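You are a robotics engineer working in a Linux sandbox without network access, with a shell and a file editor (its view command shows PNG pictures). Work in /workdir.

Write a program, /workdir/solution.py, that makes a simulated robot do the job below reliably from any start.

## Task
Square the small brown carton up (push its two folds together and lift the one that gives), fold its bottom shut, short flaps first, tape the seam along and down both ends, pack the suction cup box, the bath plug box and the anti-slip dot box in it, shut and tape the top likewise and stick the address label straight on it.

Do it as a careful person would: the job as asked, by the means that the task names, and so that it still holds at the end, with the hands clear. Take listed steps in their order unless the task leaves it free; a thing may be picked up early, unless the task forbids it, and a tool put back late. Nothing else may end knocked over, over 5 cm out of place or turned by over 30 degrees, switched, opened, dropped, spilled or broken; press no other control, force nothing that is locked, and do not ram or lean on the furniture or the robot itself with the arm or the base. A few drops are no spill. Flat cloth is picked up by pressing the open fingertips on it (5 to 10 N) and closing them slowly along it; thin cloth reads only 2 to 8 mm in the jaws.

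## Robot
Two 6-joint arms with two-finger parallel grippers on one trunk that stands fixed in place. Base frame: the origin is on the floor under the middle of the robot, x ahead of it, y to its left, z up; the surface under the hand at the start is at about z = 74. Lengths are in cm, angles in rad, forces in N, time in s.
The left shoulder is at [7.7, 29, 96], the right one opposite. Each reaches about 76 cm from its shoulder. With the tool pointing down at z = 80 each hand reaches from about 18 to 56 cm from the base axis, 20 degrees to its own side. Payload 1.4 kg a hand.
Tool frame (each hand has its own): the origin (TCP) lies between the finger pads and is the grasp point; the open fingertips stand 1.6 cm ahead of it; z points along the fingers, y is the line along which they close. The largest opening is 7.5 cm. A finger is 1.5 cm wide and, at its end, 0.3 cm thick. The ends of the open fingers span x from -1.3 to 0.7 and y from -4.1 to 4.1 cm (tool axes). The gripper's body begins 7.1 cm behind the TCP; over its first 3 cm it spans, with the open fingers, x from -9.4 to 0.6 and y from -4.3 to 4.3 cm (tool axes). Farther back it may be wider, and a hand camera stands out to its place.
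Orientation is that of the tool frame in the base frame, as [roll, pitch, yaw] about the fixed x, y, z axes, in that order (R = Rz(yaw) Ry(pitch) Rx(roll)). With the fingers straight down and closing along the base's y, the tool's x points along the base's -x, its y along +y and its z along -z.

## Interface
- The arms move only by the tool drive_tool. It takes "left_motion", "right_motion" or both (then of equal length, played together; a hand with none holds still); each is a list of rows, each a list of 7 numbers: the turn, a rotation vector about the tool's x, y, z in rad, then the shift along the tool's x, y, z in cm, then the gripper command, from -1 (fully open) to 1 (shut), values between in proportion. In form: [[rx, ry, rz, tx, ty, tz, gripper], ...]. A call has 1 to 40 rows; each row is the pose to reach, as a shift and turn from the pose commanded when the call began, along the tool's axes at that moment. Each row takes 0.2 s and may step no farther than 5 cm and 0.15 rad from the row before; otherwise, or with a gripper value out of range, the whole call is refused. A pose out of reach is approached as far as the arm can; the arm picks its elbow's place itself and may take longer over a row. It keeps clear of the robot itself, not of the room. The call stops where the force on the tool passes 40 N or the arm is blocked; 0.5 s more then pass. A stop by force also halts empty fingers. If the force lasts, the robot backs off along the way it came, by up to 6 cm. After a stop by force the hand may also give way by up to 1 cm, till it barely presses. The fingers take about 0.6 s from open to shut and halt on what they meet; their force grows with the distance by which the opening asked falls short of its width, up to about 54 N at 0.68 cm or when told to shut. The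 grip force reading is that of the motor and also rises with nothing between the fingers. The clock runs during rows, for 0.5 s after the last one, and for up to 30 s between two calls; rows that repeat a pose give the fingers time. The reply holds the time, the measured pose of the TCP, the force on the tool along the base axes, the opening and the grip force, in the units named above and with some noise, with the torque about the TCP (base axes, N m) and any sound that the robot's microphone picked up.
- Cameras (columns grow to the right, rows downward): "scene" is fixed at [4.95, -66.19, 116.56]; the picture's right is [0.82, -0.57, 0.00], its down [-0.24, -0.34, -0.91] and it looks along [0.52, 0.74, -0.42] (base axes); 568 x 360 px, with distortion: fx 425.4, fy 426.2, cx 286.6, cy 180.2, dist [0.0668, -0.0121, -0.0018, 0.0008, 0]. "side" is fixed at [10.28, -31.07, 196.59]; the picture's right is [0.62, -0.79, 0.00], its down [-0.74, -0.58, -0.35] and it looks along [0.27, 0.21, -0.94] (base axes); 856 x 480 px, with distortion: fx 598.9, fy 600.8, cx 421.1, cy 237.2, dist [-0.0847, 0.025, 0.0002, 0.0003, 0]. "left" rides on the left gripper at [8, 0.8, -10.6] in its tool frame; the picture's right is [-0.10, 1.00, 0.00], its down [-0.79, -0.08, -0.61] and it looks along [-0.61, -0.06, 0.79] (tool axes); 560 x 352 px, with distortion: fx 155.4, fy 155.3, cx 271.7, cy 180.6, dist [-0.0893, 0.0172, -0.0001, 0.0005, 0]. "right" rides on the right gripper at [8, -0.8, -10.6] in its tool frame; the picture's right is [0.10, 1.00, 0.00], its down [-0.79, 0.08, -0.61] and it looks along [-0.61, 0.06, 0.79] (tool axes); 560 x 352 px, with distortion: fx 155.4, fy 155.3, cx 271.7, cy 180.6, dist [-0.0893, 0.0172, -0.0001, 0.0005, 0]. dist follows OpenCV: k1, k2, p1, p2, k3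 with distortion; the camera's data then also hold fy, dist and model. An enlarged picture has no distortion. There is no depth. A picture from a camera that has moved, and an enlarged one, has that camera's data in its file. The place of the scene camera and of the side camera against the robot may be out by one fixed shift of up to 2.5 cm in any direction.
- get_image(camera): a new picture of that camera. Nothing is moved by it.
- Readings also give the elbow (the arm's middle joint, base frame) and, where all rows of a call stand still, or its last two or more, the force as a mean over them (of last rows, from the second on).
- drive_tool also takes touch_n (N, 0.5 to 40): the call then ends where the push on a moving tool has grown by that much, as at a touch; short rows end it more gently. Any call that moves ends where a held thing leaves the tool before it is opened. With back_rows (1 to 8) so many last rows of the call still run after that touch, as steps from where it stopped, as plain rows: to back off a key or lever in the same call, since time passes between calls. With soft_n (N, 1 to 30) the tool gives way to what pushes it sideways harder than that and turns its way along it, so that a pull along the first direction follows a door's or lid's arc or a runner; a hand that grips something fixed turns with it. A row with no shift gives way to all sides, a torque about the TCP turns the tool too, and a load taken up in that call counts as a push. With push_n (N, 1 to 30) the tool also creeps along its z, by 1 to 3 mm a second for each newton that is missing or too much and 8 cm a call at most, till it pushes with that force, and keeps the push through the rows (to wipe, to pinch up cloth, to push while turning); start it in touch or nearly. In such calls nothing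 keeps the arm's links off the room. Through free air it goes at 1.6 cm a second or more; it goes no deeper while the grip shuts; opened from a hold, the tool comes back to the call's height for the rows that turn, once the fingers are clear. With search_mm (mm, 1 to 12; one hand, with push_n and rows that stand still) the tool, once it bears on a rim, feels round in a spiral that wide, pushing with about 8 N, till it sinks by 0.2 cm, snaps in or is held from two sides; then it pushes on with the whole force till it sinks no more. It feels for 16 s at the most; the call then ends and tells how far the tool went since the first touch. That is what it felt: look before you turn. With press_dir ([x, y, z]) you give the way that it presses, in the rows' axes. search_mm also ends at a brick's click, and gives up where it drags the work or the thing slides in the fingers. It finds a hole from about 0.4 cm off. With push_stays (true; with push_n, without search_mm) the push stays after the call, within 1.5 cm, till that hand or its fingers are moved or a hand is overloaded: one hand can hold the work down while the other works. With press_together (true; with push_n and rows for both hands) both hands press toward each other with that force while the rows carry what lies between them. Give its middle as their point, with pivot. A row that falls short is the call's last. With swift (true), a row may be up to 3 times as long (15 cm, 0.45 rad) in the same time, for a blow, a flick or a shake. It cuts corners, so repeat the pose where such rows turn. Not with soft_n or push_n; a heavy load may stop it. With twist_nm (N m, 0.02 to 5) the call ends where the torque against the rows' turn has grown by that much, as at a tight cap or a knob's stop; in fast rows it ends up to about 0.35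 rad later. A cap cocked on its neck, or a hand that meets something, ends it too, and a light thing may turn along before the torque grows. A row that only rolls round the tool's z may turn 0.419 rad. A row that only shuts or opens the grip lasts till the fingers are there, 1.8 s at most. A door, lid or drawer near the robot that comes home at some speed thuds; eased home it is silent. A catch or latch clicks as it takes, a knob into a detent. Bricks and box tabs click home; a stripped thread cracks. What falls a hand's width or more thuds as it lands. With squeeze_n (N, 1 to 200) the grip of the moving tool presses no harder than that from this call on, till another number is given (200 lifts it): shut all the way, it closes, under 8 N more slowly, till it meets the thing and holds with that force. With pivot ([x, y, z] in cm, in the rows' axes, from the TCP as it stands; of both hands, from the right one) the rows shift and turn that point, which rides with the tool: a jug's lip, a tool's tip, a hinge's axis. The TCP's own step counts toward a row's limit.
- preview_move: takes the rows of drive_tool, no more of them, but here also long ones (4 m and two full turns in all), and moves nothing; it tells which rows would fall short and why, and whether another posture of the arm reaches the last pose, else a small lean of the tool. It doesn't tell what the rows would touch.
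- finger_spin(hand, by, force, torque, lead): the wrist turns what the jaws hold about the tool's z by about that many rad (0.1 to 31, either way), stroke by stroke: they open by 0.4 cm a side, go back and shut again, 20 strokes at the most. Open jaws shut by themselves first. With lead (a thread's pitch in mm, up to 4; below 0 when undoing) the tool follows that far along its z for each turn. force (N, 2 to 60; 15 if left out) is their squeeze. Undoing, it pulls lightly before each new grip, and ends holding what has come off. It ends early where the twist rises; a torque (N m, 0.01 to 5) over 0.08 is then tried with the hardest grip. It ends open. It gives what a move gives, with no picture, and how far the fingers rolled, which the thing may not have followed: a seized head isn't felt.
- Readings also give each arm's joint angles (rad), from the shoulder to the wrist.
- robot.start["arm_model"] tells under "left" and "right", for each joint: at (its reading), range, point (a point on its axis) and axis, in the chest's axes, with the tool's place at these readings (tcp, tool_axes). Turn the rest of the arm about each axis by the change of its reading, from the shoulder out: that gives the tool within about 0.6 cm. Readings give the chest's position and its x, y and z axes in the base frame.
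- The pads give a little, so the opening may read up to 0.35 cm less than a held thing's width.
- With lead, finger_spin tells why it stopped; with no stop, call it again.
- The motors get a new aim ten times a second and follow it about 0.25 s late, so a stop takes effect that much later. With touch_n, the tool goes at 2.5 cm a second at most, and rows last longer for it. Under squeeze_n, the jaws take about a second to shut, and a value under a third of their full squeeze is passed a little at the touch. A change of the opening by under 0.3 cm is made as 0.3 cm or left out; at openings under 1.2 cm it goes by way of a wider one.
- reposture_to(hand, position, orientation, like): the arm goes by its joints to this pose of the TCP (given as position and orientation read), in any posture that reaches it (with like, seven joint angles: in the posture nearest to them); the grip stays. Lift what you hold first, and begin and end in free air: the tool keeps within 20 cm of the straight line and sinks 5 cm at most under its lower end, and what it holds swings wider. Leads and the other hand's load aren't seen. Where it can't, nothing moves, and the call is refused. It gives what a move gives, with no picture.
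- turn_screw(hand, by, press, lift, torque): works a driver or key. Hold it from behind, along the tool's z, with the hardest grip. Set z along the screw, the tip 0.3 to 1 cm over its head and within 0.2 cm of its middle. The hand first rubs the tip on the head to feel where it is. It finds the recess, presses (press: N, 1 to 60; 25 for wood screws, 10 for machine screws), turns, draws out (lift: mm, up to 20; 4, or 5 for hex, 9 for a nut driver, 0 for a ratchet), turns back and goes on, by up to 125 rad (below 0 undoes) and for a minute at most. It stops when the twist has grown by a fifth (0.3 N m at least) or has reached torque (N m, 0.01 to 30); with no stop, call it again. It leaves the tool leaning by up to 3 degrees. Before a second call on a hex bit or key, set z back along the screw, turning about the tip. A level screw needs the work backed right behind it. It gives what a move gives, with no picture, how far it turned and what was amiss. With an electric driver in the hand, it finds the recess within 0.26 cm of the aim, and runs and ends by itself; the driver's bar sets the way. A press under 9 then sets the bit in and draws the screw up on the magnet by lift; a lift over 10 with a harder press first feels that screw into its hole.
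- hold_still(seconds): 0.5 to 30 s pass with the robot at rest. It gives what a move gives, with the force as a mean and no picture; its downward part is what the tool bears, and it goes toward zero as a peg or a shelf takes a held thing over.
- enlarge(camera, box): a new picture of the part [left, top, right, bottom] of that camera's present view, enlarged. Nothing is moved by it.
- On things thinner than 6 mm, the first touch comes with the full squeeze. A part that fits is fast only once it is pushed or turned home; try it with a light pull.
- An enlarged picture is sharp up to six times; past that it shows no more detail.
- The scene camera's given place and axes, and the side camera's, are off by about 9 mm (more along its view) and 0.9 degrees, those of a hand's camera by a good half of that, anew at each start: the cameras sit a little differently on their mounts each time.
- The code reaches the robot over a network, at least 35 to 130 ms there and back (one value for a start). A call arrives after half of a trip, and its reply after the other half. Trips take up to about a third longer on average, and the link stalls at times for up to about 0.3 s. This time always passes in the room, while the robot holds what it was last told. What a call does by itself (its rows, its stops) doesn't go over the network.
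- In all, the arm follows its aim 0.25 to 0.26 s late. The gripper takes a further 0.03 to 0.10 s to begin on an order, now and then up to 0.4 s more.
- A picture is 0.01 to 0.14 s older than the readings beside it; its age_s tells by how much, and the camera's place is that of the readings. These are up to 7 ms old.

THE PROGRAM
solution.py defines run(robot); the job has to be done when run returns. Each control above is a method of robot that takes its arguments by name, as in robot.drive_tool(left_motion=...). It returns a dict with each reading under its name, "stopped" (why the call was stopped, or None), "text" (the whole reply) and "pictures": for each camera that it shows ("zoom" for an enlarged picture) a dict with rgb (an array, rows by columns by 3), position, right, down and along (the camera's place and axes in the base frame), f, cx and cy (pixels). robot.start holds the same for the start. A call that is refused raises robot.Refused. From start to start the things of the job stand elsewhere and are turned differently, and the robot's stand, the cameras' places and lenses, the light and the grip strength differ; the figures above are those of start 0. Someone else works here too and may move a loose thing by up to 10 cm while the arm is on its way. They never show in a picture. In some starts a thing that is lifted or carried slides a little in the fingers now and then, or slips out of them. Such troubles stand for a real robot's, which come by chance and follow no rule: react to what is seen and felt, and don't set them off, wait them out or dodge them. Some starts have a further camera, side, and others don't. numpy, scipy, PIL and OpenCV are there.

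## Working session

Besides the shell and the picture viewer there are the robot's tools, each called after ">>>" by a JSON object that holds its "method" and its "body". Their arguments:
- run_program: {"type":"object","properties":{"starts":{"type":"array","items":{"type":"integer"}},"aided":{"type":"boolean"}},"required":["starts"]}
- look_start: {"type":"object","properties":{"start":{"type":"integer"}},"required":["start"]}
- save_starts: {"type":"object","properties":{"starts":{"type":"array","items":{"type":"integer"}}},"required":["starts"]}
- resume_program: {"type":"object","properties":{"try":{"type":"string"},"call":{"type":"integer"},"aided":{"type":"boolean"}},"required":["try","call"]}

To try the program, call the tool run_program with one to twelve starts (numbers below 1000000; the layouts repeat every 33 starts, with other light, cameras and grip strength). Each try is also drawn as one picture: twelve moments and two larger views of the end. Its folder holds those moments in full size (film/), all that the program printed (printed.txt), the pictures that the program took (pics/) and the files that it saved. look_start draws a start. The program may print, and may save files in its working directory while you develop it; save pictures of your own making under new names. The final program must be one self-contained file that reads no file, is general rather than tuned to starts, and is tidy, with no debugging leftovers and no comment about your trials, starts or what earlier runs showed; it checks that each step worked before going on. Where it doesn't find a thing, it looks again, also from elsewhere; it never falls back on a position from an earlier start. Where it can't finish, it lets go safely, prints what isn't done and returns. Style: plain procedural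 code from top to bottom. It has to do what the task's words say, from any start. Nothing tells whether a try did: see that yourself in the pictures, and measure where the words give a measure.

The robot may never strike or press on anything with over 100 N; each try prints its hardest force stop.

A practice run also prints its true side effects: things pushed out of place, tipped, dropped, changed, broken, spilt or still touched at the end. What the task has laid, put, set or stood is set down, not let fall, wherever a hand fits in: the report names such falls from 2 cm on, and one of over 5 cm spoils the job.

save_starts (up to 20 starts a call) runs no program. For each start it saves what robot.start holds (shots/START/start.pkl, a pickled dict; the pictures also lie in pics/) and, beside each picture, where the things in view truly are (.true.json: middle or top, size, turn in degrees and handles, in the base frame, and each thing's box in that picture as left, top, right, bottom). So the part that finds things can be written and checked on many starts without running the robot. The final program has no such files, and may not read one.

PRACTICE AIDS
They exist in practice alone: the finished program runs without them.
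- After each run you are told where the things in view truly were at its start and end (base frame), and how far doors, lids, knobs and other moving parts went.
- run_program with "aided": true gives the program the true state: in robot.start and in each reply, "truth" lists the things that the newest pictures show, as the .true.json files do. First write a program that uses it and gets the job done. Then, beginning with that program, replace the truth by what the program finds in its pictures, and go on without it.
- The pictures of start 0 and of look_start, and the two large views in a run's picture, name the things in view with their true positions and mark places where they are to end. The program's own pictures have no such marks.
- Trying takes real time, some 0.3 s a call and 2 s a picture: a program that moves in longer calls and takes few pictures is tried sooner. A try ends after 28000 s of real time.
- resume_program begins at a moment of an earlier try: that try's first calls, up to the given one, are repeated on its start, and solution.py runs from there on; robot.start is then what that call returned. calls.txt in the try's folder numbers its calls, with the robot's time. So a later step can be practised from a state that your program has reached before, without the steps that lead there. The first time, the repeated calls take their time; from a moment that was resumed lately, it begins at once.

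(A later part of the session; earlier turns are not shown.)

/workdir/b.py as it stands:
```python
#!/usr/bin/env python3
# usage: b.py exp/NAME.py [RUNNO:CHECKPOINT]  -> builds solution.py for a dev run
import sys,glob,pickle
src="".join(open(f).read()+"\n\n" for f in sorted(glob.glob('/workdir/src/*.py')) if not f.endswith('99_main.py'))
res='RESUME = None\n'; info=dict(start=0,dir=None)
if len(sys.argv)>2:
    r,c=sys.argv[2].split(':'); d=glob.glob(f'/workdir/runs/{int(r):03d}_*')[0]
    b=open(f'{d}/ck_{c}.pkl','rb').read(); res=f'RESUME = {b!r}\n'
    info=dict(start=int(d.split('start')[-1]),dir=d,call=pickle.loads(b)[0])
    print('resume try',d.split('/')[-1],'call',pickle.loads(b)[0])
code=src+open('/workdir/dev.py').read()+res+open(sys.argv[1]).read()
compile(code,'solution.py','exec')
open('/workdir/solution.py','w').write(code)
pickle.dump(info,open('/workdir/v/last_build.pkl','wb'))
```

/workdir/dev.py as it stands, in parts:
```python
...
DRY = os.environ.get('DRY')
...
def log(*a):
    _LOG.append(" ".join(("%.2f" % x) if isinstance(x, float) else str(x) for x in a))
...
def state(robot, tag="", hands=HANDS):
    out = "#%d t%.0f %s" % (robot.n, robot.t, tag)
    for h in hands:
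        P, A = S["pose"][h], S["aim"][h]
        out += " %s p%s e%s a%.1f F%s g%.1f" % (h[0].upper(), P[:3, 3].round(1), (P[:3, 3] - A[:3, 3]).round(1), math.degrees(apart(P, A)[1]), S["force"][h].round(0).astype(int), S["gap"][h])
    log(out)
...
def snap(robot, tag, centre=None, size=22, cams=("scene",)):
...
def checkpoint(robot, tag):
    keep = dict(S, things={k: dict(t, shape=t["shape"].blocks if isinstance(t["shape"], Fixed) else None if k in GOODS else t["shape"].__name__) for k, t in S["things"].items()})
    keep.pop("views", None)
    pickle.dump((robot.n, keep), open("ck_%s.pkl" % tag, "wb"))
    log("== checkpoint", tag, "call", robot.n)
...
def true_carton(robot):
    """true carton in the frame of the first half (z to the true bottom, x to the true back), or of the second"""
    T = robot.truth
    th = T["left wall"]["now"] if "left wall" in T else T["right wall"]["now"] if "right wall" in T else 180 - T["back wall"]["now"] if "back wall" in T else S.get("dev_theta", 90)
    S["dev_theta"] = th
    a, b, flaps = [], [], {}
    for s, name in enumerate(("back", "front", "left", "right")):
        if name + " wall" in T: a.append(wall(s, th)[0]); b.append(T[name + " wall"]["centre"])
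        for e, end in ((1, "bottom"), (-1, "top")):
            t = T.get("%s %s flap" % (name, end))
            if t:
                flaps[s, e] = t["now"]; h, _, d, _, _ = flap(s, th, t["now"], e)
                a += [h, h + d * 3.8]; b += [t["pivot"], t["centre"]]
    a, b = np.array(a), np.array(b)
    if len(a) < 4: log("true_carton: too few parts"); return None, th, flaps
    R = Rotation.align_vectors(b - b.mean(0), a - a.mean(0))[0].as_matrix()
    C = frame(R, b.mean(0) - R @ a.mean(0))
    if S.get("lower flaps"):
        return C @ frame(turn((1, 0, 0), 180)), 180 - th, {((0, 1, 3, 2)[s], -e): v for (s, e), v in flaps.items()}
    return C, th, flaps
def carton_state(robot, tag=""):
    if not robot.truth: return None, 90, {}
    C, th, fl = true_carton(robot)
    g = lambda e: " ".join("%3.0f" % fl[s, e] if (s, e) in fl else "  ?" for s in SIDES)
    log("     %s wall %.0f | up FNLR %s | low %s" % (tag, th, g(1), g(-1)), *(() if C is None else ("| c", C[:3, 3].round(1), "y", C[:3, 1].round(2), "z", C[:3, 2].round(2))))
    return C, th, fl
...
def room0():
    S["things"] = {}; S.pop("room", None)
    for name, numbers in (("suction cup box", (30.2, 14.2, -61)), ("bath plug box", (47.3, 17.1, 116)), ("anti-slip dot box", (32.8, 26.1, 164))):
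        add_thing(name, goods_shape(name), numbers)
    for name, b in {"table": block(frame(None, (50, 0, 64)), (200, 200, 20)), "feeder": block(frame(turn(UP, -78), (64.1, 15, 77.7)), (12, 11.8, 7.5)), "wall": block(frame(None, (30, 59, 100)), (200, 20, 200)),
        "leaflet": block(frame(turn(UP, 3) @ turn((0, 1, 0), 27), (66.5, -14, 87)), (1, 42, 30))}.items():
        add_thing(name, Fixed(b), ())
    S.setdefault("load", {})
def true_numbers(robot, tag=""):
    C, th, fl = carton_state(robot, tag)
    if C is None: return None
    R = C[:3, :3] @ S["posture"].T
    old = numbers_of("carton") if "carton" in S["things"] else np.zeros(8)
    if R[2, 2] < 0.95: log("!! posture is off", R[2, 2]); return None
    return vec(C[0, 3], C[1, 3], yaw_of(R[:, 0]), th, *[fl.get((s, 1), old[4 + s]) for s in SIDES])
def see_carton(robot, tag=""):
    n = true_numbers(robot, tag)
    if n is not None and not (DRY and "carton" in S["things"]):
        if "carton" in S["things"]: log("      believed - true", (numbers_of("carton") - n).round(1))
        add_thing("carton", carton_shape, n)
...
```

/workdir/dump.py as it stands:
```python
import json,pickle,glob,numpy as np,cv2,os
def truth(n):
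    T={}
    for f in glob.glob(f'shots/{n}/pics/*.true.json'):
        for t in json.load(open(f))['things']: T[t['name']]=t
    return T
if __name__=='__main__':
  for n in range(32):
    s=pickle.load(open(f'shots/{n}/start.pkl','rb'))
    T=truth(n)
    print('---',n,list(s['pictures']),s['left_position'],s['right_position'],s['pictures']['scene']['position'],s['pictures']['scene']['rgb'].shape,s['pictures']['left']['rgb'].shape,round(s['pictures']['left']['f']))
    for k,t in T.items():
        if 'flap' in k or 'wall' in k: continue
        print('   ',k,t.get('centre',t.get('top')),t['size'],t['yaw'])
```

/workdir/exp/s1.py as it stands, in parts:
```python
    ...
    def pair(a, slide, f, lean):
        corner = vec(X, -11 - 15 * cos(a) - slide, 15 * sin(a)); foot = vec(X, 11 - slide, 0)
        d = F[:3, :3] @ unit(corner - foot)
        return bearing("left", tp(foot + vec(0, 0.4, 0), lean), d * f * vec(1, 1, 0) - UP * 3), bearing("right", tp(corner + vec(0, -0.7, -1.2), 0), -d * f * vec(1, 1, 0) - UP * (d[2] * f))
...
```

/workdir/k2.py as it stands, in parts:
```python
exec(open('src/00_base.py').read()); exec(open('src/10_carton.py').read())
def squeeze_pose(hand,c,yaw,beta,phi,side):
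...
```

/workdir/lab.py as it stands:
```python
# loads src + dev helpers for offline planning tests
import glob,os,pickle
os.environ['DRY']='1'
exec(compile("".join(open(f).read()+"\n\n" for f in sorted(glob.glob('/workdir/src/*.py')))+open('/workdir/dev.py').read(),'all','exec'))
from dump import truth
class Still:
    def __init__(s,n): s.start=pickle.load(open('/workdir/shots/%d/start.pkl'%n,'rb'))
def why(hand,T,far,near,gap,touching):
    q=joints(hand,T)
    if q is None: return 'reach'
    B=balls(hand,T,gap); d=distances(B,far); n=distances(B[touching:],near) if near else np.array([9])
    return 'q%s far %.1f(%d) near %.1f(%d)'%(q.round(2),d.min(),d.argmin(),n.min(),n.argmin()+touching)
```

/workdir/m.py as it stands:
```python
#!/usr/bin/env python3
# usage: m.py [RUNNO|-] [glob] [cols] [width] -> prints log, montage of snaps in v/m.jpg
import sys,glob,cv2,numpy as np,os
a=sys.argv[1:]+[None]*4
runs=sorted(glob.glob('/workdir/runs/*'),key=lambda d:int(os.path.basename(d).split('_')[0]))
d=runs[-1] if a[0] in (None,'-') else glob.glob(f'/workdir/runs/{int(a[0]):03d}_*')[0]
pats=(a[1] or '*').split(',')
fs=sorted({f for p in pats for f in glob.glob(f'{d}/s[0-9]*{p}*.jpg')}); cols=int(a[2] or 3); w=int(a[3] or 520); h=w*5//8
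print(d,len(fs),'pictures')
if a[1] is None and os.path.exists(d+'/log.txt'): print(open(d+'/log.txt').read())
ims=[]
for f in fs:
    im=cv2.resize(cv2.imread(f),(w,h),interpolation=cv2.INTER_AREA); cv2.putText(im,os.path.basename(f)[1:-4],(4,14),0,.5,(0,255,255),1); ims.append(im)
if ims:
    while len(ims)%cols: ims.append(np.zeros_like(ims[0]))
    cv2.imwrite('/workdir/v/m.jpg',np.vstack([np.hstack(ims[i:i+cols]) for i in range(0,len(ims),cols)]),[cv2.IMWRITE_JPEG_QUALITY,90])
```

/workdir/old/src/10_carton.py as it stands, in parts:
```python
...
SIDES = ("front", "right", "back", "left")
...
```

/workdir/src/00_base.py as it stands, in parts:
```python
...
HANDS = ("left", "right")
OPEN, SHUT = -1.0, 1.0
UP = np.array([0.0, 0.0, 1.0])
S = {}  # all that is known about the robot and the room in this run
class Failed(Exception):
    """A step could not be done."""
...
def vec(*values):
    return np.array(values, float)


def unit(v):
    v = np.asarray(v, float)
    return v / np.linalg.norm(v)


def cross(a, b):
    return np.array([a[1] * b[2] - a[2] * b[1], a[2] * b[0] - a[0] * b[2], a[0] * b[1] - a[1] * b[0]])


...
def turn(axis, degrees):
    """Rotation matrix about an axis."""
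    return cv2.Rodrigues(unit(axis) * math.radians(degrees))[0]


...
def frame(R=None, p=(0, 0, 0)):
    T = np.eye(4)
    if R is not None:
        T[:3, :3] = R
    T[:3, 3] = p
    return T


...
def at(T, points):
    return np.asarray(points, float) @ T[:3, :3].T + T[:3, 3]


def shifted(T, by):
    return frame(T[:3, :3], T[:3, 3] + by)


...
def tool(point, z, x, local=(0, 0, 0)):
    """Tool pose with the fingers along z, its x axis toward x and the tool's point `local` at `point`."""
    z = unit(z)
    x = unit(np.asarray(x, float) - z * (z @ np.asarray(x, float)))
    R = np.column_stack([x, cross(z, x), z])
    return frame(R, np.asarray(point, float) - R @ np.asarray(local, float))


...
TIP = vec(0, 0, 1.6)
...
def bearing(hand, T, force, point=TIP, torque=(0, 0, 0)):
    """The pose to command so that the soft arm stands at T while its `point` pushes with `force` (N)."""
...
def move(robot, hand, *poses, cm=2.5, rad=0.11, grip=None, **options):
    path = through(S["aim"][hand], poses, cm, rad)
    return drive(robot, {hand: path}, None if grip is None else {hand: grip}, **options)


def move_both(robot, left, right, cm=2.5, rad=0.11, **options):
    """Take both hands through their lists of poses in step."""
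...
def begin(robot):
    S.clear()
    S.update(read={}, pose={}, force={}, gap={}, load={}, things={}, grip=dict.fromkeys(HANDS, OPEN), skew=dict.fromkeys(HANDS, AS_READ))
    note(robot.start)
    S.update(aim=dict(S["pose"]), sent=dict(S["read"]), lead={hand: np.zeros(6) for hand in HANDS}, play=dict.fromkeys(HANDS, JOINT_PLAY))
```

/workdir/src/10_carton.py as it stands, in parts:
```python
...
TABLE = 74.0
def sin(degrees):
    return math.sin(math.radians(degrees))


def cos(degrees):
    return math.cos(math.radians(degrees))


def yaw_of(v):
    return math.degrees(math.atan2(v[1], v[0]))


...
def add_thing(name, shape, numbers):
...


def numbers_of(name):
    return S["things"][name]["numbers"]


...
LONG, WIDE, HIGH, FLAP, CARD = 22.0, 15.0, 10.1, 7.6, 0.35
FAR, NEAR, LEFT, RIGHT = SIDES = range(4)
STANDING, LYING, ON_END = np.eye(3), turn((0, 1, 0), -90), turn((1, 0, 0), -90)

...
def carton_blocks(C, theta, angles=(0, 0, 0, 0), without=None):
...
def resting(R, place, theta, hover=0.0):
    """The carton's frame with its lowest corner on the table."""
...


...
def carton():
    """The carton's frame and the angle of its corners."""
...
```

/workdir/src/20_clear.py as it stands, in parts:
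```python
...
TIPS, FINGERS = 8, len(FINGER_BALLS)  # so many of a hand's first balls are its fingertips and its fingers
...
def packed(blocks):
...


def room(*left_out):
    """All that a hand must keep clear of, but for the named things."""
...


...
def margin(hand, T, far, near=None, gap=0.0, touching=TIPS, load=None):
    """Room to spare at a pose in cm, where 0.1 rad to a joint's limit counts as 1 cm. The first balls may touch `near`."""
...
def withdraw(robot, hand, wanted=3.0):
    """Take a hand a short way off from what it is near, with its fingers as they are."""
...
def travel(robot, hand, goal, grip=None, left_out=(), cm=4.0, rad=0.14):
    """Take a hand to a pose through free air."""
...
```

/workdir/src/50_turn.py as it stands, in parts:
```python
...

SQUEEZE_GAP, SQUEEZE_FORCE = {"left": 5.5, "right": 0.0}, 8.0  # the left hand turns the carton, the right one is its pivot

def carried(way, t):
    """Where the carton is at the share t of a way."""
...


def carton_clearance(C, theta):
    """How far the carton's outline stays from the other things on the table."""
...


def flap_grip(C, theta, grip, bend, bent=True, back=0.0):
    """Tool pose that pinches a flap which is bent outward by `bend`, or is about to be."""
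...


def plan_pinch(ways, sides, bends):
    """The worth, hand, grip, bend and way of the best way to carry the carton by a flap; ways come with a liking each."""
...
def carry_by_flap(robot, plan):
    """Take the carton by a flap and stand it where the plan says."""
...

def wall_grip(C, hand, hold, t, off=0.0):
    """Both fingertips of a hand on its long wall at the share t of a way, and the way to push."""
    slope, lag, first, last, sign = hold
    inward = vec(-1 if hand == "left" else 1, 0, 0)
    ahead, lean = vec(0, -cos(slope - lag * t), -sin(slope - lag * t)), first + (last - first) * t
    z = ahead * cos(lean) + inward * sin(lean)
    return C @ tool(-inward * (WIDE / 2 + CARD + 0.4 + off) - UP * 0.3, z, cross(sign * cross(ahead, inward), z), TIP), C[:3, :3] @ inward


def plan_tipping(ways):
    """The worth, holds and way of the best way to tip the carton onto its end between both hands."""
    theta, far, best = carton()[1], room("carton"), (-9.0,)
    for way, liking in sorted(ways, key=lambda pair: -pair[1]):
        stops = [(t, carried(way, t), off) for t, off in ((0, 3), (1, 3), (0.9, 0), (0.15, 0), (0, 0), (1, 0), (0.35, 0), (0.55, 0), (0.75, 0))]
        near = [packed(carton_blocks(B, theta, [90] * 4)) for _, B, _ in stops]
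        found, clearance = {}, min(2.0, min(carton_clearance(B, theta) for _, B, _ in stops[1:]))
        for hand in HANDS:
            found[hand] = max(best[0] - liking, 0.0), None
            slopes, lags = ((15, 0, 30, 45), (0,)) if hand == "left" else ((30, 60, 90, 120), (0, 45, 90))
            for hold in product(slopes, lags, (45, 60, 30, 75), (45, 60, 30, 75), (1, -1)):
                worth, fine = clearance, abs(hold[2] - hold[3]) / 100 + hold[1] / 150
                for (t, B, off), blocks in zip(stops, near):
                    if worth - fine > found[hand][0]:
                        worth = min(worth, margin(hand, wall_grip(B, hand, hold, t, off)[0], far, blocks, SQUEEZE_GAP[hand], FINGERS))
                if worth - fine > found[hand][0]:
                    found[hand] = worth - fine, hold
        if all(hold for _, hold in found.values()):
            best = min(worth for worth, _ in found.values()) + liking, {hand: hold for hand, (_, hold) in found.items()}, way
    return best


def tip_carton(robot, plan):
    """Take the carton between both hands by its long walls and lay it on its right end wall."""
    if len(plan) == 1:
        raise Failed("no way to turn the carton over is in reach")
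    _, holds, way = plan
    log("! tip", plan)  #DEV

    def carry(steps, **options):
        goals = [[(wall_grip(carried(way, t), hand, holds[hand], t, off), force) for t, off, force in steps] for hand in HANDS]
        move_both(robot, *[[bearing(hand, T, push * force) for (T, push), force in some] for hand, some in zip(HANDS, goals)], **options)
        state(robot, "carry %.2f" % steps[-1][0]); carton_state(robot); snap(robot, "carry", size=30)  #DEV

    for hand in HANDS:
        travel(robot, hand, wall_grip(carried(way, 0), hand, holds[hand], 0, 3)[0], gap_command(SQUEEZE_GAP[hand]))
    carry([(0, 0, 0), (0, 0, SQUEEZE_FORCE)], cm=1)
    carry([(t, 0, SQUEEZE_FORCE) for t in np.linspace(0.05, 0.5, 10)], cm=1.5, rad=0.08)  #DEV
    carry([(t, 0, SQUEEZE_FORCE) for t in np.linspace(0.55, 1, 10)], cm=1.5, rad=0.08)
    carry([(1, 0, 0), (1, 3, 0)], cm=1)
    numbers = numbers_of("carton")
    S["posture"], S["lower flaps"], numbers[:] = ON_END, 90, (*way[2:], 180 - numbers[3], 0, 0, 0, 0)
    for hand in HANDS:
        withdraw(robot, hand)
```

```bash
cd /workdir && grep '!' /tmp/dry/log.txt; cat > k20.py <<'E'
from lab import *
begin(Still(0)); room0(); S["posture"], S["lower flaps"] = ON_END, 90
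add_thing("gun", gun_shape, (49.6,-40,48)); add_thing("carton",carton_shape,(39.1,-15.8,31,90,0,0,0,0))
far=room("carton")
for x,y,yaw in ((41,-6,60),(45,-9,45),(45,-9,60),(45,-6,75),(45,-6,90),(45,-4,110),(45,-2,125)):
  numbers_of("carton")[:3]=x,y,yaw; C,th=carton(); print('--',x,y,yaw)
  for hand in HANDS:
    res=[]
    for gy in (35,60,90):
      way=((1,0,0),90,42,-8,gy)
      for side in (FAR,NEAR,LEFT,RIGHT):
        near=carton_blocks(np.eye(4),th,without=side)
        for grip in product([side],(0,-5,5),(0,-20,20,-40,40),(1,-1)):
            st=[(C,6.0,(0,False,4)),(C,6.0,(0,False))]+[(carried(way,t),0.4,(0,)) for t in (.25,.45,.7,.9,1)]
            A=[(hand,flap_grip(B,th,grip,*b),far,packed([(B@T,h) for T,h,_ in near]),g,0) for B,g,b in st]
            m=np.array([margin(*a) for a in A]); res.append((m.min(),gy,grip,m.round(1),A[m.argmin()]))
    for gy in (35,90):
        r=max([r for r in res if r[1]==gy],key=lambda r:r[0]); print(hand,r[1:4],why(*r[4]))
E
python3 k20.py
```

```text
! time 0.37
! tip (np.float64(0.020170678432266997), {'left': (0, 0, 45, 45, 1), 'right': (90, 45, 30, 60, -1)}, ((1, 0, 0), 90, 41, -4, 75))
!! posture is off -0.00
! time 0.08
-- 41 -6 60
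left (35, (2, 5, 40, -1), array([-4.8, -4.6, -3.9, -0.9, -0.9, -0.9, -0.9])) q[-1.32  1.44  1.95 -1.82  1.49  1.57] far -6.5(44) near -0.9(14)
left (90, (3, 5, -40, -1), array([ 0.2, -0.3, -0.3, -0.3, -0.3, -0.3, -0.3])) q[-0.38  0.97  1.02  0.85 -0.64 -2.05] far 7.7(15) near -0.3(10)
right (35, (3, 0, 40, -1), array([1.2, 1.5, 3.1, 3.1, 3.1, 3.1, 3.1])) q[ 1.41  0.44  2.55 -1.42 -1.24 -1.57] far 2.7(28) near 3.8(10)
right (90, (3, 0, 40, -1), array([1.2, 1.5, 3.1, 3.1, 3.1, 3.1, 3.1])) q[ 1.41  0.44  2.55 -1.42 -1.24 -1.57] far 2.7(28) near 3.8(10)
-- 45 -9 45
left (35, (2, 0, -40, 1), array([-4.7, -4. , -0.6, -0.6, -0.6, -2.6, -0.6])) q[-0.3   1.44  1.93 -1.8  -1.18 -1.57] far -5.0(16) near 0.2(9)
left (90, (3, 5, -40, -1), array([ 0.2, -0.3, -0.3, -0.3, -0.3, -0.3, -0.3])) q[-0.38  0.97  1.02  0.85 -0.64 -2.05] far 7.7(15) near -0.3(10)
right (35, (3, 0, 40, -1), array([2. , 2.9, 3.1, 3.1, 3.1, 3.1, 3.1])) q[ 1.25  0.57  2.28 -1.28 -1.34 -1.57] far 2.7(36) near 3.8(10)
right (90, (3, 0, 40, -1), array([2. , 2.9, 3.1, 3.1, 3.1, 3.1, 3.1])) q[ 1.25  0.57  2.28 -1.28 -1.34 -1.57] far 2.7(36) near 3.8(10)
-- 45 -9 60
left (35, (2, 5, 40, -1), array([-3.2, -2.9, -1.2, -0.9, -0.9, -0.9, -0.9])) q[-1.24  1.45  1.77 -1.66  1.41  1.57] far -5.0(17) near -0.9(14)
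left (90, (3, 5, -40, -1), array([ 0.2, -0.3, -0.3, -0.3, -0.3, -0.3, -0.3])) q[-0.38  0.97  1.02  0.85 -0.64 -2.05] far 7.7(15) near -0.3(10)
right (35, (3, 0, 20, -1), array([0.8, 1.9, 4. , 4. , 4. , 4. , 4. ])) q[ 1.28  0.55  2.31 -1.3  -1.45 -1.57] far 2.7(36) near 5.7(4)
right (90, (3, 0, 40, -1), array([0.7, 1.2, 3.1, 3.1, 3.1, 3.1, 3.1])) q[ 1.25  0.41  2.63 -1.46 -1.08 -1.57] far 2.7(36) near 3.8(10)
-- 45 -6 75
left (35, (2, -5, 20, 1), array([-4.5, -4.3, -4.4, -2.7,  1.1,  1.1,  1.1])) q[-1.39  1.44  1.92 -1.79  1.47 -1.57] far -8.5(31) near 1.0(3)
left (90, (3, 5, -40, -1), array([-2.4, -0.3, -0.3, -0.3, -0.3, -0.3, -0.3])) q[-0.39  0.32  2.82 -1.57 -0.57 -1.57] far 3.4(43) near 0.2(0)
right (35, (3, 0, 20, -1), array([1.2, 1.5, 4. , 4. , 4. , 4. , 4. ])) q[ 1.31  0.44  2.55 -1.42 -1.22 -1.57] far 2.7(36) near 5.7(4)
right (90, (3, -5, 20, -1), array([0. , 0.4, 1.1, 1.1, 1.1, 0.9, 1.1])) q[ 1.31  0.35  2.75 -1.53 -1.22 -1.57] far 2.7(36) near 1.0(2)
-- 45 -6 90
left (35, (2, -5, 0, 1), array([-4. , -3.6, -3.2, -2.1,  1.9,  1.9,  1.9])) q[-1.36  1.44  1.86 -1.74  1.36 -1.57] far -7.4(42) near 2.0(3)
left (90, (3, 0, -40, -1), array([-2.1, -0.6, -0.6, -0.6, -2.7, -3. , -3. ])) q[-0.47  1.06  0.77  0.95 -0.61 -2.16] far 7.7(45) near -0.6(25)
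right (35, (3, 5, 20, -1), array([0.4, 0.4, 0.4, 0.4, 0.4, 0.4, 0.4])) q[ 1.18  0.43  2.57 -1.43 -0.83 -1.57] far 2.7(36) near 0.4(6)
right (90, (1, 5, 20, -1), array([-2.5, -0.8, -0.2,  4.1,  3.8, -2.5,  0.2])) q[0.34 0.78 1.11 1.59 0.11 0.32] far 7.9(45) near 4.1(0)
-- 45 -4 110
left (35, (2, -5, -20, 1), array([-3.3, -2.8, -3. , -2.4,  1.5,  1.5,  1.5])) q[-1.31  1.45  1.79 -1.67  1.31 -1.57] far -5.7(42) near 2.9(3)
left (90, (3, 5, -40, -1), array([-2.4, -0.3, -0.3, -2.2, -2.5, -0.3, -0.3])) q[-0.45  0.44  1.62  0.41 -0.43 -2.11] far 8.6(45) near -0.3(10)
right (35, (1, 5, 40, -1), array([1.2, 2.1, 2.6, 2.6, 2.6, 2.6, 2.6])) q[ 0.51 -0.01  2.78 -0.49 -0.12  0.1 ] far 2.9(44) near 1.6(28)
right (90, (3, -5, 40, 1), array([-2.2, -0.3, -0.3, -0.3, -0.3, -0.3, -0.3])) q[-0.1   0.33  2.79 -1.56  1.14  1.57] far 4.9(43) near 0.2(1)
-- 45 -2 125
left (35, (2, -5, -40, 1), array([-3.7, -3. , -2. , -2.5, -0.9, -0.9, -0.9])) q[-1.22  1.45  1.83 -1.71  1.13 -1.57] far -5.0(16) near -0.9(15)
left (90, (3, 5, -40, -1), array([ 0.2, -0.3, -2. , -3.3, -3. , -0.3, -0.3])) q[-0.69 -0.03  2.2  -0.05  0.14 -2.19] far 10.1(45) near -0.3(10)
right (35, (1, 5, 40, -1), array([1.6, 2.6, 2.6, 2.6, 2.6, 2.6, 2.6])) q[ 0.32  0.11  2.65 -0.46  0.22 -0.19] far 6.3(43) near 1.6(28)
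right (90, (3, -5, 40, 1), array([ 0.2, -0.3, -0.3, -0.3, -0.3, -0.3, -0.3])) q[ 0.02  0.5   2.42 -1.35  1.29  1.57] far 8.7(45) near -0.3(11)
```

```bash
cd /workdir && python3 - <<'E'
s=open('src/50_turn.py').read()
s=s.replace('''    return C @ tool(-inward * (WIDE / 2 + CARD + 0.4 + off) - UP * 0.3, z,''','''    return C @ tool(UP * 0.5 - inward * (WIDE / 2 + CARD + 0.4 + off), z,''')
s=s.replace("ahead, lean = vec(0, -cos(slope - lag * t), -sin(slope - lag * t)), first","ahead, lean = vec(0, -cos(slope - lag * t), -sin(slope - lag * t)) @ S[\"posture\"], first")
s=s.replace("packed(carton_blocks(B, theta, [90] * 4))","packed(carton_blocks(B, theta))")
s=s.replace('''    numbers = numbers_of("carton")
    S["posture"], S["lower flaps"], numbers[:] = ON_END, 90, (*way[2:], 180 - numbers[3], 0, 0, 0, 0)
''','''    S["posture"], numbers_of("carton")[:3] = S["posture"] @ turn(*way[:2]), way[2:]
''')
s=s.replace("and lay it on its right end wall","and tip it by a quarter turn")
open('src/50_turn.py','w').write(s)
s=open('src/10_carton.py').read()
s=s.replace("STANDING, LYING, ON_END = np.eye(3), turn((0, 1, 0), -90), turn((1, 0, 0), -90)","STANDING, LYING, UPSIDE_DOWN = np.eye(3), turn((0, 1, 0), -90), turn((1, 0, 0), 180)")
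open('src/10_carton.py','w').write(s)
E
cat > exp/j1.py <<'E'
def experiment(robot):
    room0(); S["posture"], S["lower flaps"] = UPSIDE_DOWN, 90
    add_thing("gun", gun_shape, (*S["G"][:2, 3], yaw_of(S["G"][:3, 0])))
    see_carton(robot)
    S["dev_centre"] = vec(42, -6, 86)
    for k in range(2):
        plan = plan_tipping([(((1, 0, 0), 90, x, y, yaw), -abs(yaw - (80, 35)[k]) / 60) for x in (41, 44) for y in (-4, -9) for yaw in (35, 45, 60, 75, 90)])
        tip_carton(robot, plan)
        see_carton(robot); checkpoint(robot, "tip%d" % k)
    plan = plan_pinch([((UP, 0, x, y, yaw), -abs(yaw - 35) / 30) for x in (41, 43) for y in (-7, -12) for yaw in (25, 35, 45)], SIDES, (0,))
    carry_by_flap(robot, plan)
    see_carton(robot); snap(robot, "up", size=30); checkpoint(robot, "upright")
E
./b.py exp/j1.py 47:laid && ./dry.py
```

```text
resume try 047_start0 call 126
! tip (np.float64(0.1862816600364215), {'left': (0, 0, 45, 45, 1), 'right': (90, 45, 30, 60, -1)}, ((1, 0, 0), 90, 41, -4, 75))
!! posture is off -0.00
! tip (np.float64(0.7111371728686645), {'left': (15, 0, 45, 45, 1), 'right': (90, 45, 60, 60, -1)}, ((1, 0, 0), 90, 41, -9, 75))
!! posture is off -1.00
! pinch (2.0, 'right', (1, 0, 0, -1), 0, (array([0., 0., 1.]), 0, 41, -7, 35))
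!! posture is off -1.00
real time 4 s, calls 160, sim 64 s
```

>>> {"method": "resume_program", "body": {"try": "047_start0", "call": 126, "aided": true}}

```text
start 0: the program ran to its end; ended at 349 s after 34 calls; force stops 0; side effects: none; picture: runs/052_start0/film.png
truly, at the start (base frame, cm): suction cup box middle [30.2, 14.2, 75.8], turned -61.0 degrees; small brown carton inside top [39.8, -7.0, 81.8], turned -87.0 degrees; bath plug box middle [47.3, 17.1, 75.5], turned 116.0 degrees; anti-slip dot box middle [32.8, 26.1, 75.3], turned 164.0 degrees; address label middle [60.8, 14.3, 81.5], turned -78.0 degrees; small brown carton left bottom flap middle [35.6, -3.7, 74.8], turned to 0.0 degrees (shut 90.0, open 0.0); small brown carton front bottom flap middle [35.4, -7.3, 74.2], turned to 0.0 degrees (shut 90.0, open 0.0); small brown carton back bottom flap middle [36.1, -22.2, 75.1], turned to 0.0 degrees (shut 90.0, open 0.0); small brown carton left wall middle [44.1, -3.3, 74.8], turned to 2.0 degrees (shut 90.0, open 0.0); small brown carton right bottom flap middle [36.6, -25.7, 74.4], turned to -0.0 degrees (shut 90.0, open 0.0); small brown carton back wall middle [44.9, -21.8, 75.1], turned to 178.0 degrees (shut 90.0, open 0.0); small brown carton right wall middle [45.1, -25.3, 74.4], turned to 2.0 degrees (shut 90.0, open 0.0); small brown carton left top flap middle [52.6, -2.9, 74.8], turned to 0.0 degrees (shut 90.0, open 0.0); small brown carton front top flap middle [53.1, -6.4, 74.2], turned to 0.0 degrees (shut 90.0, open 0.0); small brown carton back top flap middle [53.8, -21.4, 75.1], turned to 0.0 degrees (shut 90.0, open 0.0); label feeder middle [64.1, 15.0, 77.7], turned -78.0 degrees
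truly, at the end (base frame, cm): small brown carton middle [45.6, -17.8, 90.3], turned 27.0 degrees; suction cup box middle [30.2, 14.2, 75.8], turned -61.0 degrees; small brown carton inside top [44.7, -16.1, 81.7], turned 27.0 degrees; bath plug box middle [47.3, 17.1, 75.5], turned 116.0 degrees; anti-slip dot box middle [32.8, 26.1, 75.3], turned 164.0 degrees; address label middle [60.8, 14.3, 81.5], turned -78.0 degrees; small brown carton front bottom flap middle [43.9, -14.6, 85.1], turned to 90.2 degrees (shut 90.0, open 0.0); small brown carton left bottom flap middle [38.3, -19.1, 81.7], turned to 89.9 degrees (shut 90.0, open 0.0); small brown carton right bottom flap middle [51.5, -12.5, 81.4], turned to 90.0 degrees (shut 90.0, open 0.0); small brown carton left wall middle [37.0, -24.9, 83.0], turned to 87.4 degrees (shut 90.0, open 0.0); small brown carton back bottom flap middle [45.6, -16.4, 77.8], turned to 90.2 degrees (shut 90.0, open 0.0); small brown carton front top flap middle [49.4, -25.3, 93.1], turned to -1.1 degrees (shut 90.0, open 0.0); small brown carton right wall middle [56.9, -14.6, 83.0], turned to 87.4 degrees (shut 90.0, open 0.0); small brown carton left top flap middle [40.7, -32.1, 85.6], turned to 0.2 degrees (shut 90.0, open 0.0); label feeder middle [64.1, 15.0, 77.7], turned -78.0 degrees; small brown carton back wall middle [48.3, -21.7, 75.7], turned to 92.6 degrees (shut 90.0, open 0.0)
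truly, parts that move: small brown carton left bottom flap turns from 90 (shut) to 0 (open) degrees: 0 at the start, 0 to 169.9 on the way, 89.9 at the end; small brown carton front bottom flap turns from 90 (shut) to 0 (open) degrees: 0 at the start, -5.5 to 90.4 on the way, 90.2 at the end; small brown carton back bottom flap turns from 90 (shut) to 0 (open) degrees: 0 at the start, -9 to 90.4 on the way, 90.2 at the end; small brown carton left wall turns from 90 (shut) to 0 (open) degrees: 2 at the start, 2 to 135 on the way, 87.4 at the end; small brown carton right bottom flap turns from 90 (shut) to 0 (open) degrees: -0 at the start, -0 to 170.6 on the way, 90 at the end; small brown carton back wall turns from 90 (shut) to 0 (open) degrees: 178 at the start, 45 to 178 on the way, 92.6 at the end; small brown carton right wall turns from 90 (shut) to 0 (open) degrees: 2 at the start, 2 to 135 on the way, 87.4 at the end; small brown carton left top flap turns from 90 (shut) to 0 (open) degrees: 0 at the start, 0 to 0.2 on the way, 0.2 at the end
```

```bash
cd /workdir && ./m.py | cut -c1-190; ./m.py - '*' 4 420
```

```text
/workdir/runs/052_start0 11 pictures
      wall 92 | up FNLR   ?  -1   0  -0 | low  90  90   ?  91 | c [ 39.1 -15.8  86.7] y [ 0.51 -0.86  0.  ] z [-0. -0. -1.]
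! tip (np.float64(0.1862816600364215), {'left': (0, 0, 45, 45, 1), 'right': (90, 45, 30, 60, -1)}, ((1, 0, 0), 90, 41, -4, 75))
#129 t294 carry 0.00 L p[46.8 -9.8 85.2] e[ 3.9  1.9 -0.4] a9.2 F[ 9  6 -1] g5.5 R p[ 31.3 -20.4  88. ] e[-4.2 -1.9 -2.5] a11.0 F[-9 -5  2] g0.0
      wall 92 | up FNLR   1  -1   0  -0 | low  90  90  93  91 | c [ 39.7 -15.5  86.9] y [ 0.5  -0.87  0.  ] z [-0.03 -0.02 -1.  ]
#131 t299 carry 0.50 L p[43.5 -0.3 91.4] e[ 1.3  1.8 -2.8] a6.3 F[ 6  6 -3] g5.5 R p[ 36.3 -15.7  94.7] e[-0.5 -1.2 -0.7] a4.2 F[-4 -6  2] g0.0
      wall 92 | up FNLR   1  -1   0   ? | low  90  90  92  90 | c [39.  -8.4 88.4] y [ 0.95 -0.31  0.  ] z [-0.09 -0.28 -0.95]
#133 t303 carry 1.00 L p[44.1  5.  90.6] e[2.5 2.2 2.8] a12.9 F[-5 18 11] g5.7 R p[ 38.7 -12.4  92.7] e[-0.4 -0.7  5.5] a13.1 F[ -4 -12  16] g0.0
      wall 92 | up FNLR  10  -1   ?  -0 | low  90  90  92  90 | c [40.1 -4.5 88.8] y [ 0.98 -0.19 -0.06] z [-0.14 -0.42 -0.9 ]
#135 t305 carry 1.00 L p[44.2  8.  87.4] e[ 0.5 -0.1  0.8] a1.9 F[0 0 2] g5.5 R p[ 37.8 -16.   86.5] e[0.  0.2 0.5] a1.3 F[-2  1  0] g0.0
      wall 92 | up FNLR   7   0   1   0 | low  90  90  92  90 | c [40.1 -2.6 88.1] y [ 0.98 -0.19 -0.  ] z [-0.12 -0.63 -0.76]
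      wall 92 | up FNLR   5   1   1   0 | low  90  90  92  90 | c [40.1 -2.6 88.3] y [ 0.98 -0.19 -0.  ] z [-0.12 -0.64 -0.75]
!! posture is off 0.00
== checkpoint tip0 call 138
! tip (np.float64(0.7111371728686645), {'left': (15, 0, 45, 45, 1), 'right': (90, 45, 60, 60, -1)}, ((1, 0, 0), 90, 41, -9, 75))
#141 t316 carry 0.00 L p[42.6  6.5 85.9] e[ 3.2  3.  -0.4] a9.8 F[ 3 11  1] g5.5 R p[ 37.8 -13.5  86.3] e[-0.5 -2.2 -1.9] a7.7 F[ -3 -11   0] g0.0
      wall 93 | up FNLR   1   2   ?   0 | low  90  90  91  90 | c [42.8 -0.4 81.9] y [ 1.   -0.01 -0.  ] z [-0.01 -1.    0.  ]
#143 t321 carry 0.50 L p[40.9  0.1 89.7] e[ 0.3  0.3 -0.3] a1.2 F[-2  2  1] g5.5 R p[ 39.1 -14.9  90.1] e[ 0.2 -0.2  0.1] a0.6 F[-2  1  0] g0.0
      wall 93 | up FNLR   1   0   ?   0 | low  90  90  90  90 | c [43.  -7.7 84.1] y [ 0.98  0.18 -0.07] z [ 0.19 -0.86  0.46]
#145 t325 carry 1.00 L p[44.  -3.8 91.2] e[ 1.6 -1.2  9.3] a15.7 F[-3  6 17] g5.4 R p[ 40.5 -17.   82.4] e[ 0.7 -0.3  1.1] a2.7 F[ 4 -5  4] g0.0
      wall 93 | up FNLR   1  10   ?   0 | low  90  90  90  90 | c [ 44.2 -10.9  82.9] y [0.98 0.2  0.  ] z [ 0.2  -0.95  0.26]
#147 t328 carry 1.00 L p[44.4  2.9 80.2] e[-0.1  0.  -0.4] a0.5 F[-4  1  0] g5.5 R p[ 38.3 -21.4  80. ] e[ 0.  -0.  -0.1] a0.5 F[-1  1  1] g0.0
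      wall 93 | up FNLR   1  -1   1   0 | low  90  90  90  90 | c [ 44.  -15.4  82.4] y [0.99 0.14 0.  ] z [ 0.14 -0.98  0.13]
      wall 93 | up FNLR   1  -1   1   0 | low  90  90  90  90 | c [ 44.  -16.   82.6] y [ 0.99  0.17 -0.  ] z [ 0.17 -0.97  0.17]
!! posture is off 0.17
== checkpoint tip1 call 150
! pinch (2.0, 'right', (1, 0, 0, -1), 0, (array([0., 0., 1.]), 0, 41, -7, 35))
#153 t339 pinched R p[ 38.2 -16.8  91.1] e[-1.2 -0.3  1. ] a2.4 F[-2  0  5] g0.0
#155 t344 set R p[ 34.8 -11.5  90. ] e[-0.2  0.1 -0.1] a0.6 F[0 0 1] g0.0
      wall 93 | up FNLR   ?  -1   ?   0 | low  90  90  90  90 | c [ 46.9 -19.8  83. ] y [ 0.89  0.46 -0.  ] z [ 0.43 -0.85  0.31]
      wall 93 | up FNLR   ?  -1   ?   0 | low  90  90  90  90 | c [ 46.9 -19.8  83. ] y [ 0.89  0.46 -0.  ] z [ 0.43 -0.85  0.31]
!! posture is off 0.31
== checkpoint upright call 160
real time 138 s, calls 160, sim 348 s

/workdir/runs/052_start0 11 pictures
```

View /workdir/v/m.jpg

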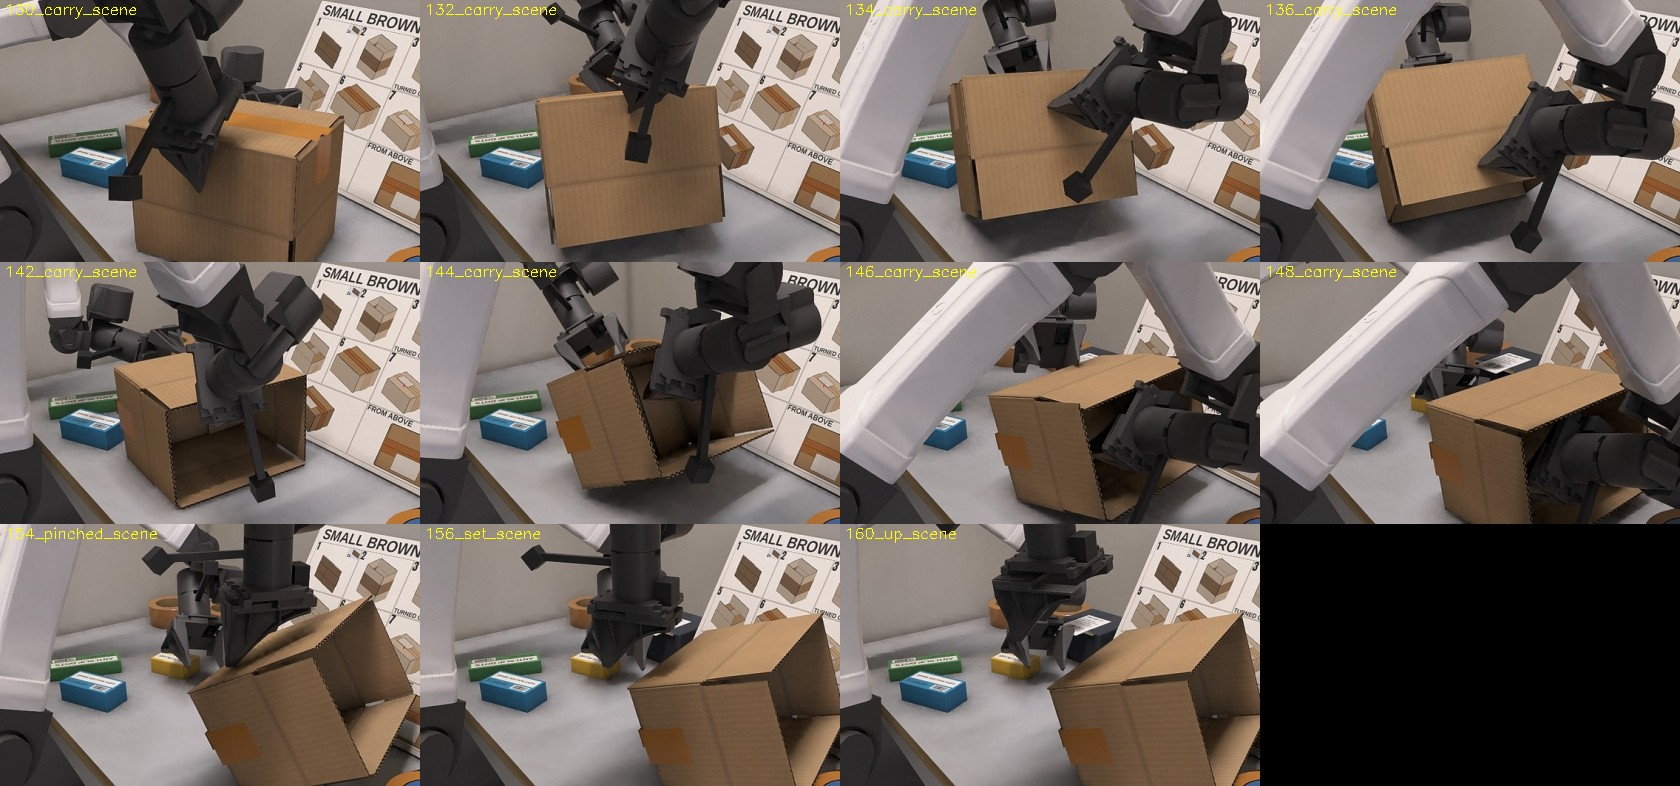

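```bash
cd /workdir && python3 - <<'E'
s=open('src/50_turn.py').read()
s=s[:s.index("def wall_grip")]
a=s.index("SQUEEZE_GAP"); s=s[:a]+"PROPPED = 54  # tipped so far, the carton leans on the left fingers by its own weight"+s[s.index("\n",a):]
s+='''def toppled(goal, t):
    """The carton at the share t of its way from upside down to propped at x, y and turn; at 2 it lies."""
    numbers = numbers_of("carton")
    x, y, yaw = numbers[:3] + (goal - numbers[:3]) * min(1.0, 2 * t)
    return resting(turn(UP, yaw) @ turn((0, 1, 0), np.interp(t, (0.4, 1, 2), (0, PROPPED, 90))) @ UPSIDE_DOWN, (x, y), numbers[3])


def wall_touch(hand, hold, goal, t, off=0.0):
    """The shut fingers in the middle of a hand's long wall, and the way to push."""
    C, sign = toppled(goal, t), 1 if hand == "left" else -1
    swing, lean = np.add(hold[1], np.subtract(hold[2], hold[1]) * min(1.0, 2 * t))
    level = sign * cross(C[:3, 1], UP) * cos(swing) + C[:3, 1] * sin(swing)
    return tool(at(C, (sign * (WIDE / 2 + CARD + 0.3 + off), 0, 0)), level * cos(lean) - UP * sin(lean), hold[0] * cross(level, UP), TIP), -sign * C[:3, 0]


def letting_down(hold, goal):
    """The left hand's poses as it lowers the carton's edge and slides out from under it."""
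    T, push = wall_touch("left", hold, goal, 1)
    low = shifted(T, UP * (TABLE + 1.0 - at(T, TIP)[2]))
    return low, shifted(low, -unit(push * vec(1, 1, 0)) * 7)


def plan_toppling(goals):
    """The worth, holds and goal of the best way to lay the carton down between both hands; goals come with a liking each."""
    theta, far, best = carton()[1], room("carton"), (-9.0,)
    for goal, liking in sorted(goals, key=lambda pair: -pair[1]):
        near = {t: packed(carton_blocks(toppled(goal, t), theta)) for t in (0, 0.25, 0.5, 1)}
        worth, holds = min(2.0, min(carton_clearance(toppled(goal, t), theta) for t in (0.25, 0.5, 1, 2))), {}
        for hand in HANDS:
            def spare(hold, *stops):
                return min(margin(hand, wall_touch(hand, hold, goal, t, off)[0], far, near[t], 0.0, FINGERS) for t, off in stops)

            options = [(-9.0, None)]
            for sign in (1, -1) if worth + liking > best[0] else ():
                firsts = sorted((min(2.0, spare((sign, aim, aim), (0, 3), (0, 0))) - abs(aim[0]) / 200, aim) for aim in product(range(-60, 61, 20), (15, 30, 45, 60)))
                for last in product((0, 20, -20, 40), (35, 42) if hand == "left" else (30, 45, 60)):
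                    least = spare((sign, last, last), (0.5, 0), (1, 0), (1, 3 * (hand == "right")))
                    if hand == "left":
                        least = min([least] + [margin(hand, T, far) + 0.8 for T in letting_down((sign, last, last), goal)])
                    options += [(min(start, least, spare((sign, first, last), (0.25, 0))) - abs(last[0]) / 100, (sign, first, last)) for start, first in firsts[-3:] if least > 0]
            worth, holds[hand] = min(worth, max(options)[0]), max(options)[1]
        if worth > 0 and worth + liking > best[0]:
            best = worth + liking, holds, goal
    return best


def topple_carton(robot, plan):
    """Tip the carton over between both hands and let it down on the left fingers, so that it lies open to the right hand."""
    if len(plan) == 1:
        raise Failed("no way to turn the carton over is in reach")
    _, holds, goal = plan
    log("! topple", plan)  #DEV

    def guide(steps, **options):
        touches = {hand: [(wall_touch(hand, holds[hand], goal, t), force) for t, force in steps] for hand in HANDS}
        move_both(robot, *[[bearing(hand, T, push * force) for (T, push), force in touches[hand]] for hand in HANDS], **options)
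        state(robot, "guide %.2f" % steps[-1][0]); carton_state(robot); snap(robot, "guide", size=30)  #DEV

    for hand in HANDS:
        travel(robot, hand, wall_touch(hand, holds[hand], goal, 0, 3)[0], SHUT)
    guide([(0, 0), (0, 5)], cm=1)
    guide([(t, 5) for t in np.linspace(0.05, 0.5, 10)], cm=1.5, rad=0.08)
    guide([(t, 5) for t in np.linspace(0.55, 1, 10)] + [(1, 0)], cm=1.2, rad=0.08)
    move(robot, "right", wall_touch("right", holds["right"], goal, 1, 4)[0])
    for T in letting_down(holds["left"], goal):
        move(robot, "left", T, cm=0.7)
        state(robot, "down", ["left"]); carton_state(robot); snap(robot, "down", size=30, cams=("scene", "left"))  #DEV
    numbers = numbers_of("carton")
    S["posture"], numbers[:] = LYING, (*goal, numbers[3], 0, 0, 0, 0)
'''
open('src/50_turn.py','w').write(s)
s=open('dev.py').read()
s=s.replace('''        return C @ frame(turn((1, 0, 0), 180)), 180 - th, {((0, 1, 3, 2)[s], -e): v for (s, e), v in flaps.items()}
''','''        down = S["posture"][2, 2] < -0.9
        return C @ frame(turn((1, 0, 0) if down else (0, 1, 0), 180)), 180 - th, {(((0, 1, 3, 2) if down else (1, 0, 2, 3))[s], -e): v for (s, e), v in flaps.items()}
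''')
open('dev.py','w').write(s)
E
cat > exp/j1.py <<'E'
def experiment(robot):
    room0(); S["posture"], S["lower flaps"] = UPSIDE_DOWN, 90
    add_thing("gun", gun_shape, (*S["G"][:2, 3], yaw_of(S["G"][:3, 0])))
    see_carton(robot)
    S["dev_centre"] = vec(42, -10, 84)
    topple_carton(robot, plan_toppling([(vec(x, y, yaw), -abs(yaw - 60) / 60) for x in (41, 43) for y in (-10, -15) for yaw in (45, 60, 75, 90)]))
    see_carton(robot); checkpoint(robot, "lying")
    for h in HANDS: withdraw(robot, h)
    plan = plan_pinch([(((0, 1, 0), 90, x, y, yaw), -abs(yaw - 35) / 30) for x in (41, 43) for y in (-7, -12) for yaw in (25, 35, 45)], (FAR,), (15, 25, 35, 45))
    log("!", plan)
E
./b.py exp/j1.py 47:laid && ./dry.py
```

```text
resume try 047_start0 call 126
! topple (np.float64(0.5472039891502001), {'left': (1, (60, 15), (20, 42)), 'right': (-1, (0, 60), (0, 60))}, array([ 41., -10.,  60.]))
!! posture is off 0.00
! (0.8861987249505109, 'right', (0, -3.5, -15, 1), 15, ((0, 1, 0), 90, 41, -12, 35))
real time 1 s, calls 143, sim 27 s
```

```bash
cd /workdir && cat >> exp/j1.py <<'E'
    if true_numbers(robot) is None and not DRY: return
    carry_by_flap(robot, plan)
    see_carton(robot); snap(robot, "up", size=30); checkpoint(robot, "upright")
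E
./b.py exp/j1.py 47:laid && ./dry.py | tail -3
```

```text
resume try 047_start0 call 126
! pinch (0.8861987249505109, 'right', (0, -3.5, -15, 1), 15, ((0, 1, 0), 90, 41, -12, 35))
!! posture is off -1.00
real time 1 s, calls 153, sim 41 s
```

>>> {"method": "resume_program", "body": {"try": "047_start0", "call": 126, "aided": true}}

```text
start 0: the program ran to its end; ended at 322 s after 27 calls; force stops 0; side effects: none; picture: runs/053_start0/film.png
truly, at the start (base frame, cm): suction cup box middle [30.2, 14.2, 75.8], turned -61.0 degrees; small brown carton inside top [39.8, -7.0, 81.8], turned -87.0 degrees; bath plug box middle [47.3, 17.1, 75.5], turned 116.0 degrees; anti-slip dot box middle [32.8, 26.1, 75.3], turned 164.0 degrees; address label middle [60.8, 14.3, 81.5], turned -78.0 degrees; small brown carton left bottom flap middle [35.6, -3.7, 74.8], turned to 0.0 degrees (shut 90.0, open 0.0); small brown carton front bottom flap middle [35.4, -7.3, 74.2], turned to 0.0 degrees (shut 90.0, open 0.0); small brown carton back bottom flap middle [36.1, -22.2, 75.1], turned to 0.0 degrees (shut 90.0, open 0.0); small brown carton left wall middle [44.1, -3.3, 74.8], turned to 2.0 degrees (shut 90.0, open 0.0); small brown carton right bottom flap middle [36.6, -25.7, 74.4], turned to -0.0 degrees (shut 90.0, open 0.0); small brown carton back wall middle [44.9, -21.8, 75.1], turned to 178.0 degrees (shut 90.0, open 0.0); small brown carton right wall middle [45.1, -25.3, 74.4], turned to 2.0 degrees (shut 90.0, open 0.0); small brown carton left top flap middle [52.6, -2.9, 74.8], turned to 0.0 degrees (shut 90.0, open 0.0); small brown carton front top flap middle [53.1, -6.4, 74.2], turned to 0.0 degrees (shut 90.0, open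 0.0); small brown carton back top flap middle [53.8, -21.4, 75.1], turned to 0.0 degrees (shut 90.0, open 0.0); label feeder middle [64.1, 15.0, 77.7], turned -78.0 degrees
truly, at the end (base frame, cm): small brown carton middle [46.5, -5.6, 79.2], turned -46.0 degrees; suction cup box middle [30.2, 14.2, 75.8], turned -61.0 degrees; small brown carton inside top [41.0, -11.0, 74.8], turned -46.0 degrees; bath plug box middle [47.3, 17.1, 75.5], turned 116.0 degrees; anti-slip dot box middle [32.8, 26.1, 75.3], turned 164.0 degrees; address label middle [60.8, 14.3, 81.5], turned -78.0 degrees; small brown carton front bottom flap middle [43.8, -8.3, 74.2], turned to 90.3 degrees (shut 90.0, open 0.0); small brown carton front top flap middle [46.5, -5.6, 88.1], turned to -0.5 degrees (shut 90.0, open 0.0); small brown carton left bottom flap middle [36.2, -5.9, 74.6], turned to 90.1 degrees (shut 90.0, open 0.0); small brown carton left wall middle [33.4, -3.3, 79.2], turned to 87.5 degrees (shut 90.0, open 0.0); small brown carton right top flap middle [49.1, -19.2, 87.7], turned to 0.0 degrees (shut 90.0, open 0.0); small brown carton back bottom flap middle [38.7, -14.2, 74.2], turned to 90.3 degrees (shut 90.0, open 0.0); small brown carton right bottom flap middle [46.3, -16.6, 74.6], turned to 90.3 degrees (shut 90.0, open 0.0); small brown carton left top flap middle [33.4, -3.3, 87.7], turned to -0.0 degrees (shut 90.0, open 0.0); small brown carton back top flap middle [36.0, -16.8, 88.1], turned to 1.1 degrees (shut 90.0, open 0.0); small brown carton right wall middle [49.1, -19.2, 79.2], turned to 87.5 degrees (shut 90.0, open 0.0)
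truly, parts that move: small brown carton left bottom flap turns from 90 (shut) to 0 (open) degrees: 0 at the start, 0 to 90.6 on the way, 90.1 at the end; small brown carton front bottom flap turns from 90 (shut) to 0 (open) degrees: 0 at the start, 0 to 90.3 on the way, 90.3 at the end; small brown carton back bottom flap turns from 90 (shut) to 0 (open) degrees: 0 at the start, 0 to 90.4 on the way, 90.3 at the end; small brown carton left wall turns from 90 (shut) to 0 (open) degrees: 2 at the start, 2 to 87.5 on the way, 87.5 at the end; small brown carton right bottom flap turns from 90 (shut) to 0 (open) degrees: -0 at the start, -0 to 92.8 on the way, 90.3 at the end; small brown carton back wall turns from 90 (shut) to 0 (open) degrees: 178 at the start, 92.5 to 178 on the way, 92.5 at the end; small brown carton right wall turns from 90 (shut) to 0 (open) degrees: 2 at the start, 2 to 87.5 on the way, 87.5 at the end; small brown carton left top flap turns from 90 (shut) to 0 (open) degrees: 0 at the start, 0 to 0 on the way, -0 at the end
```

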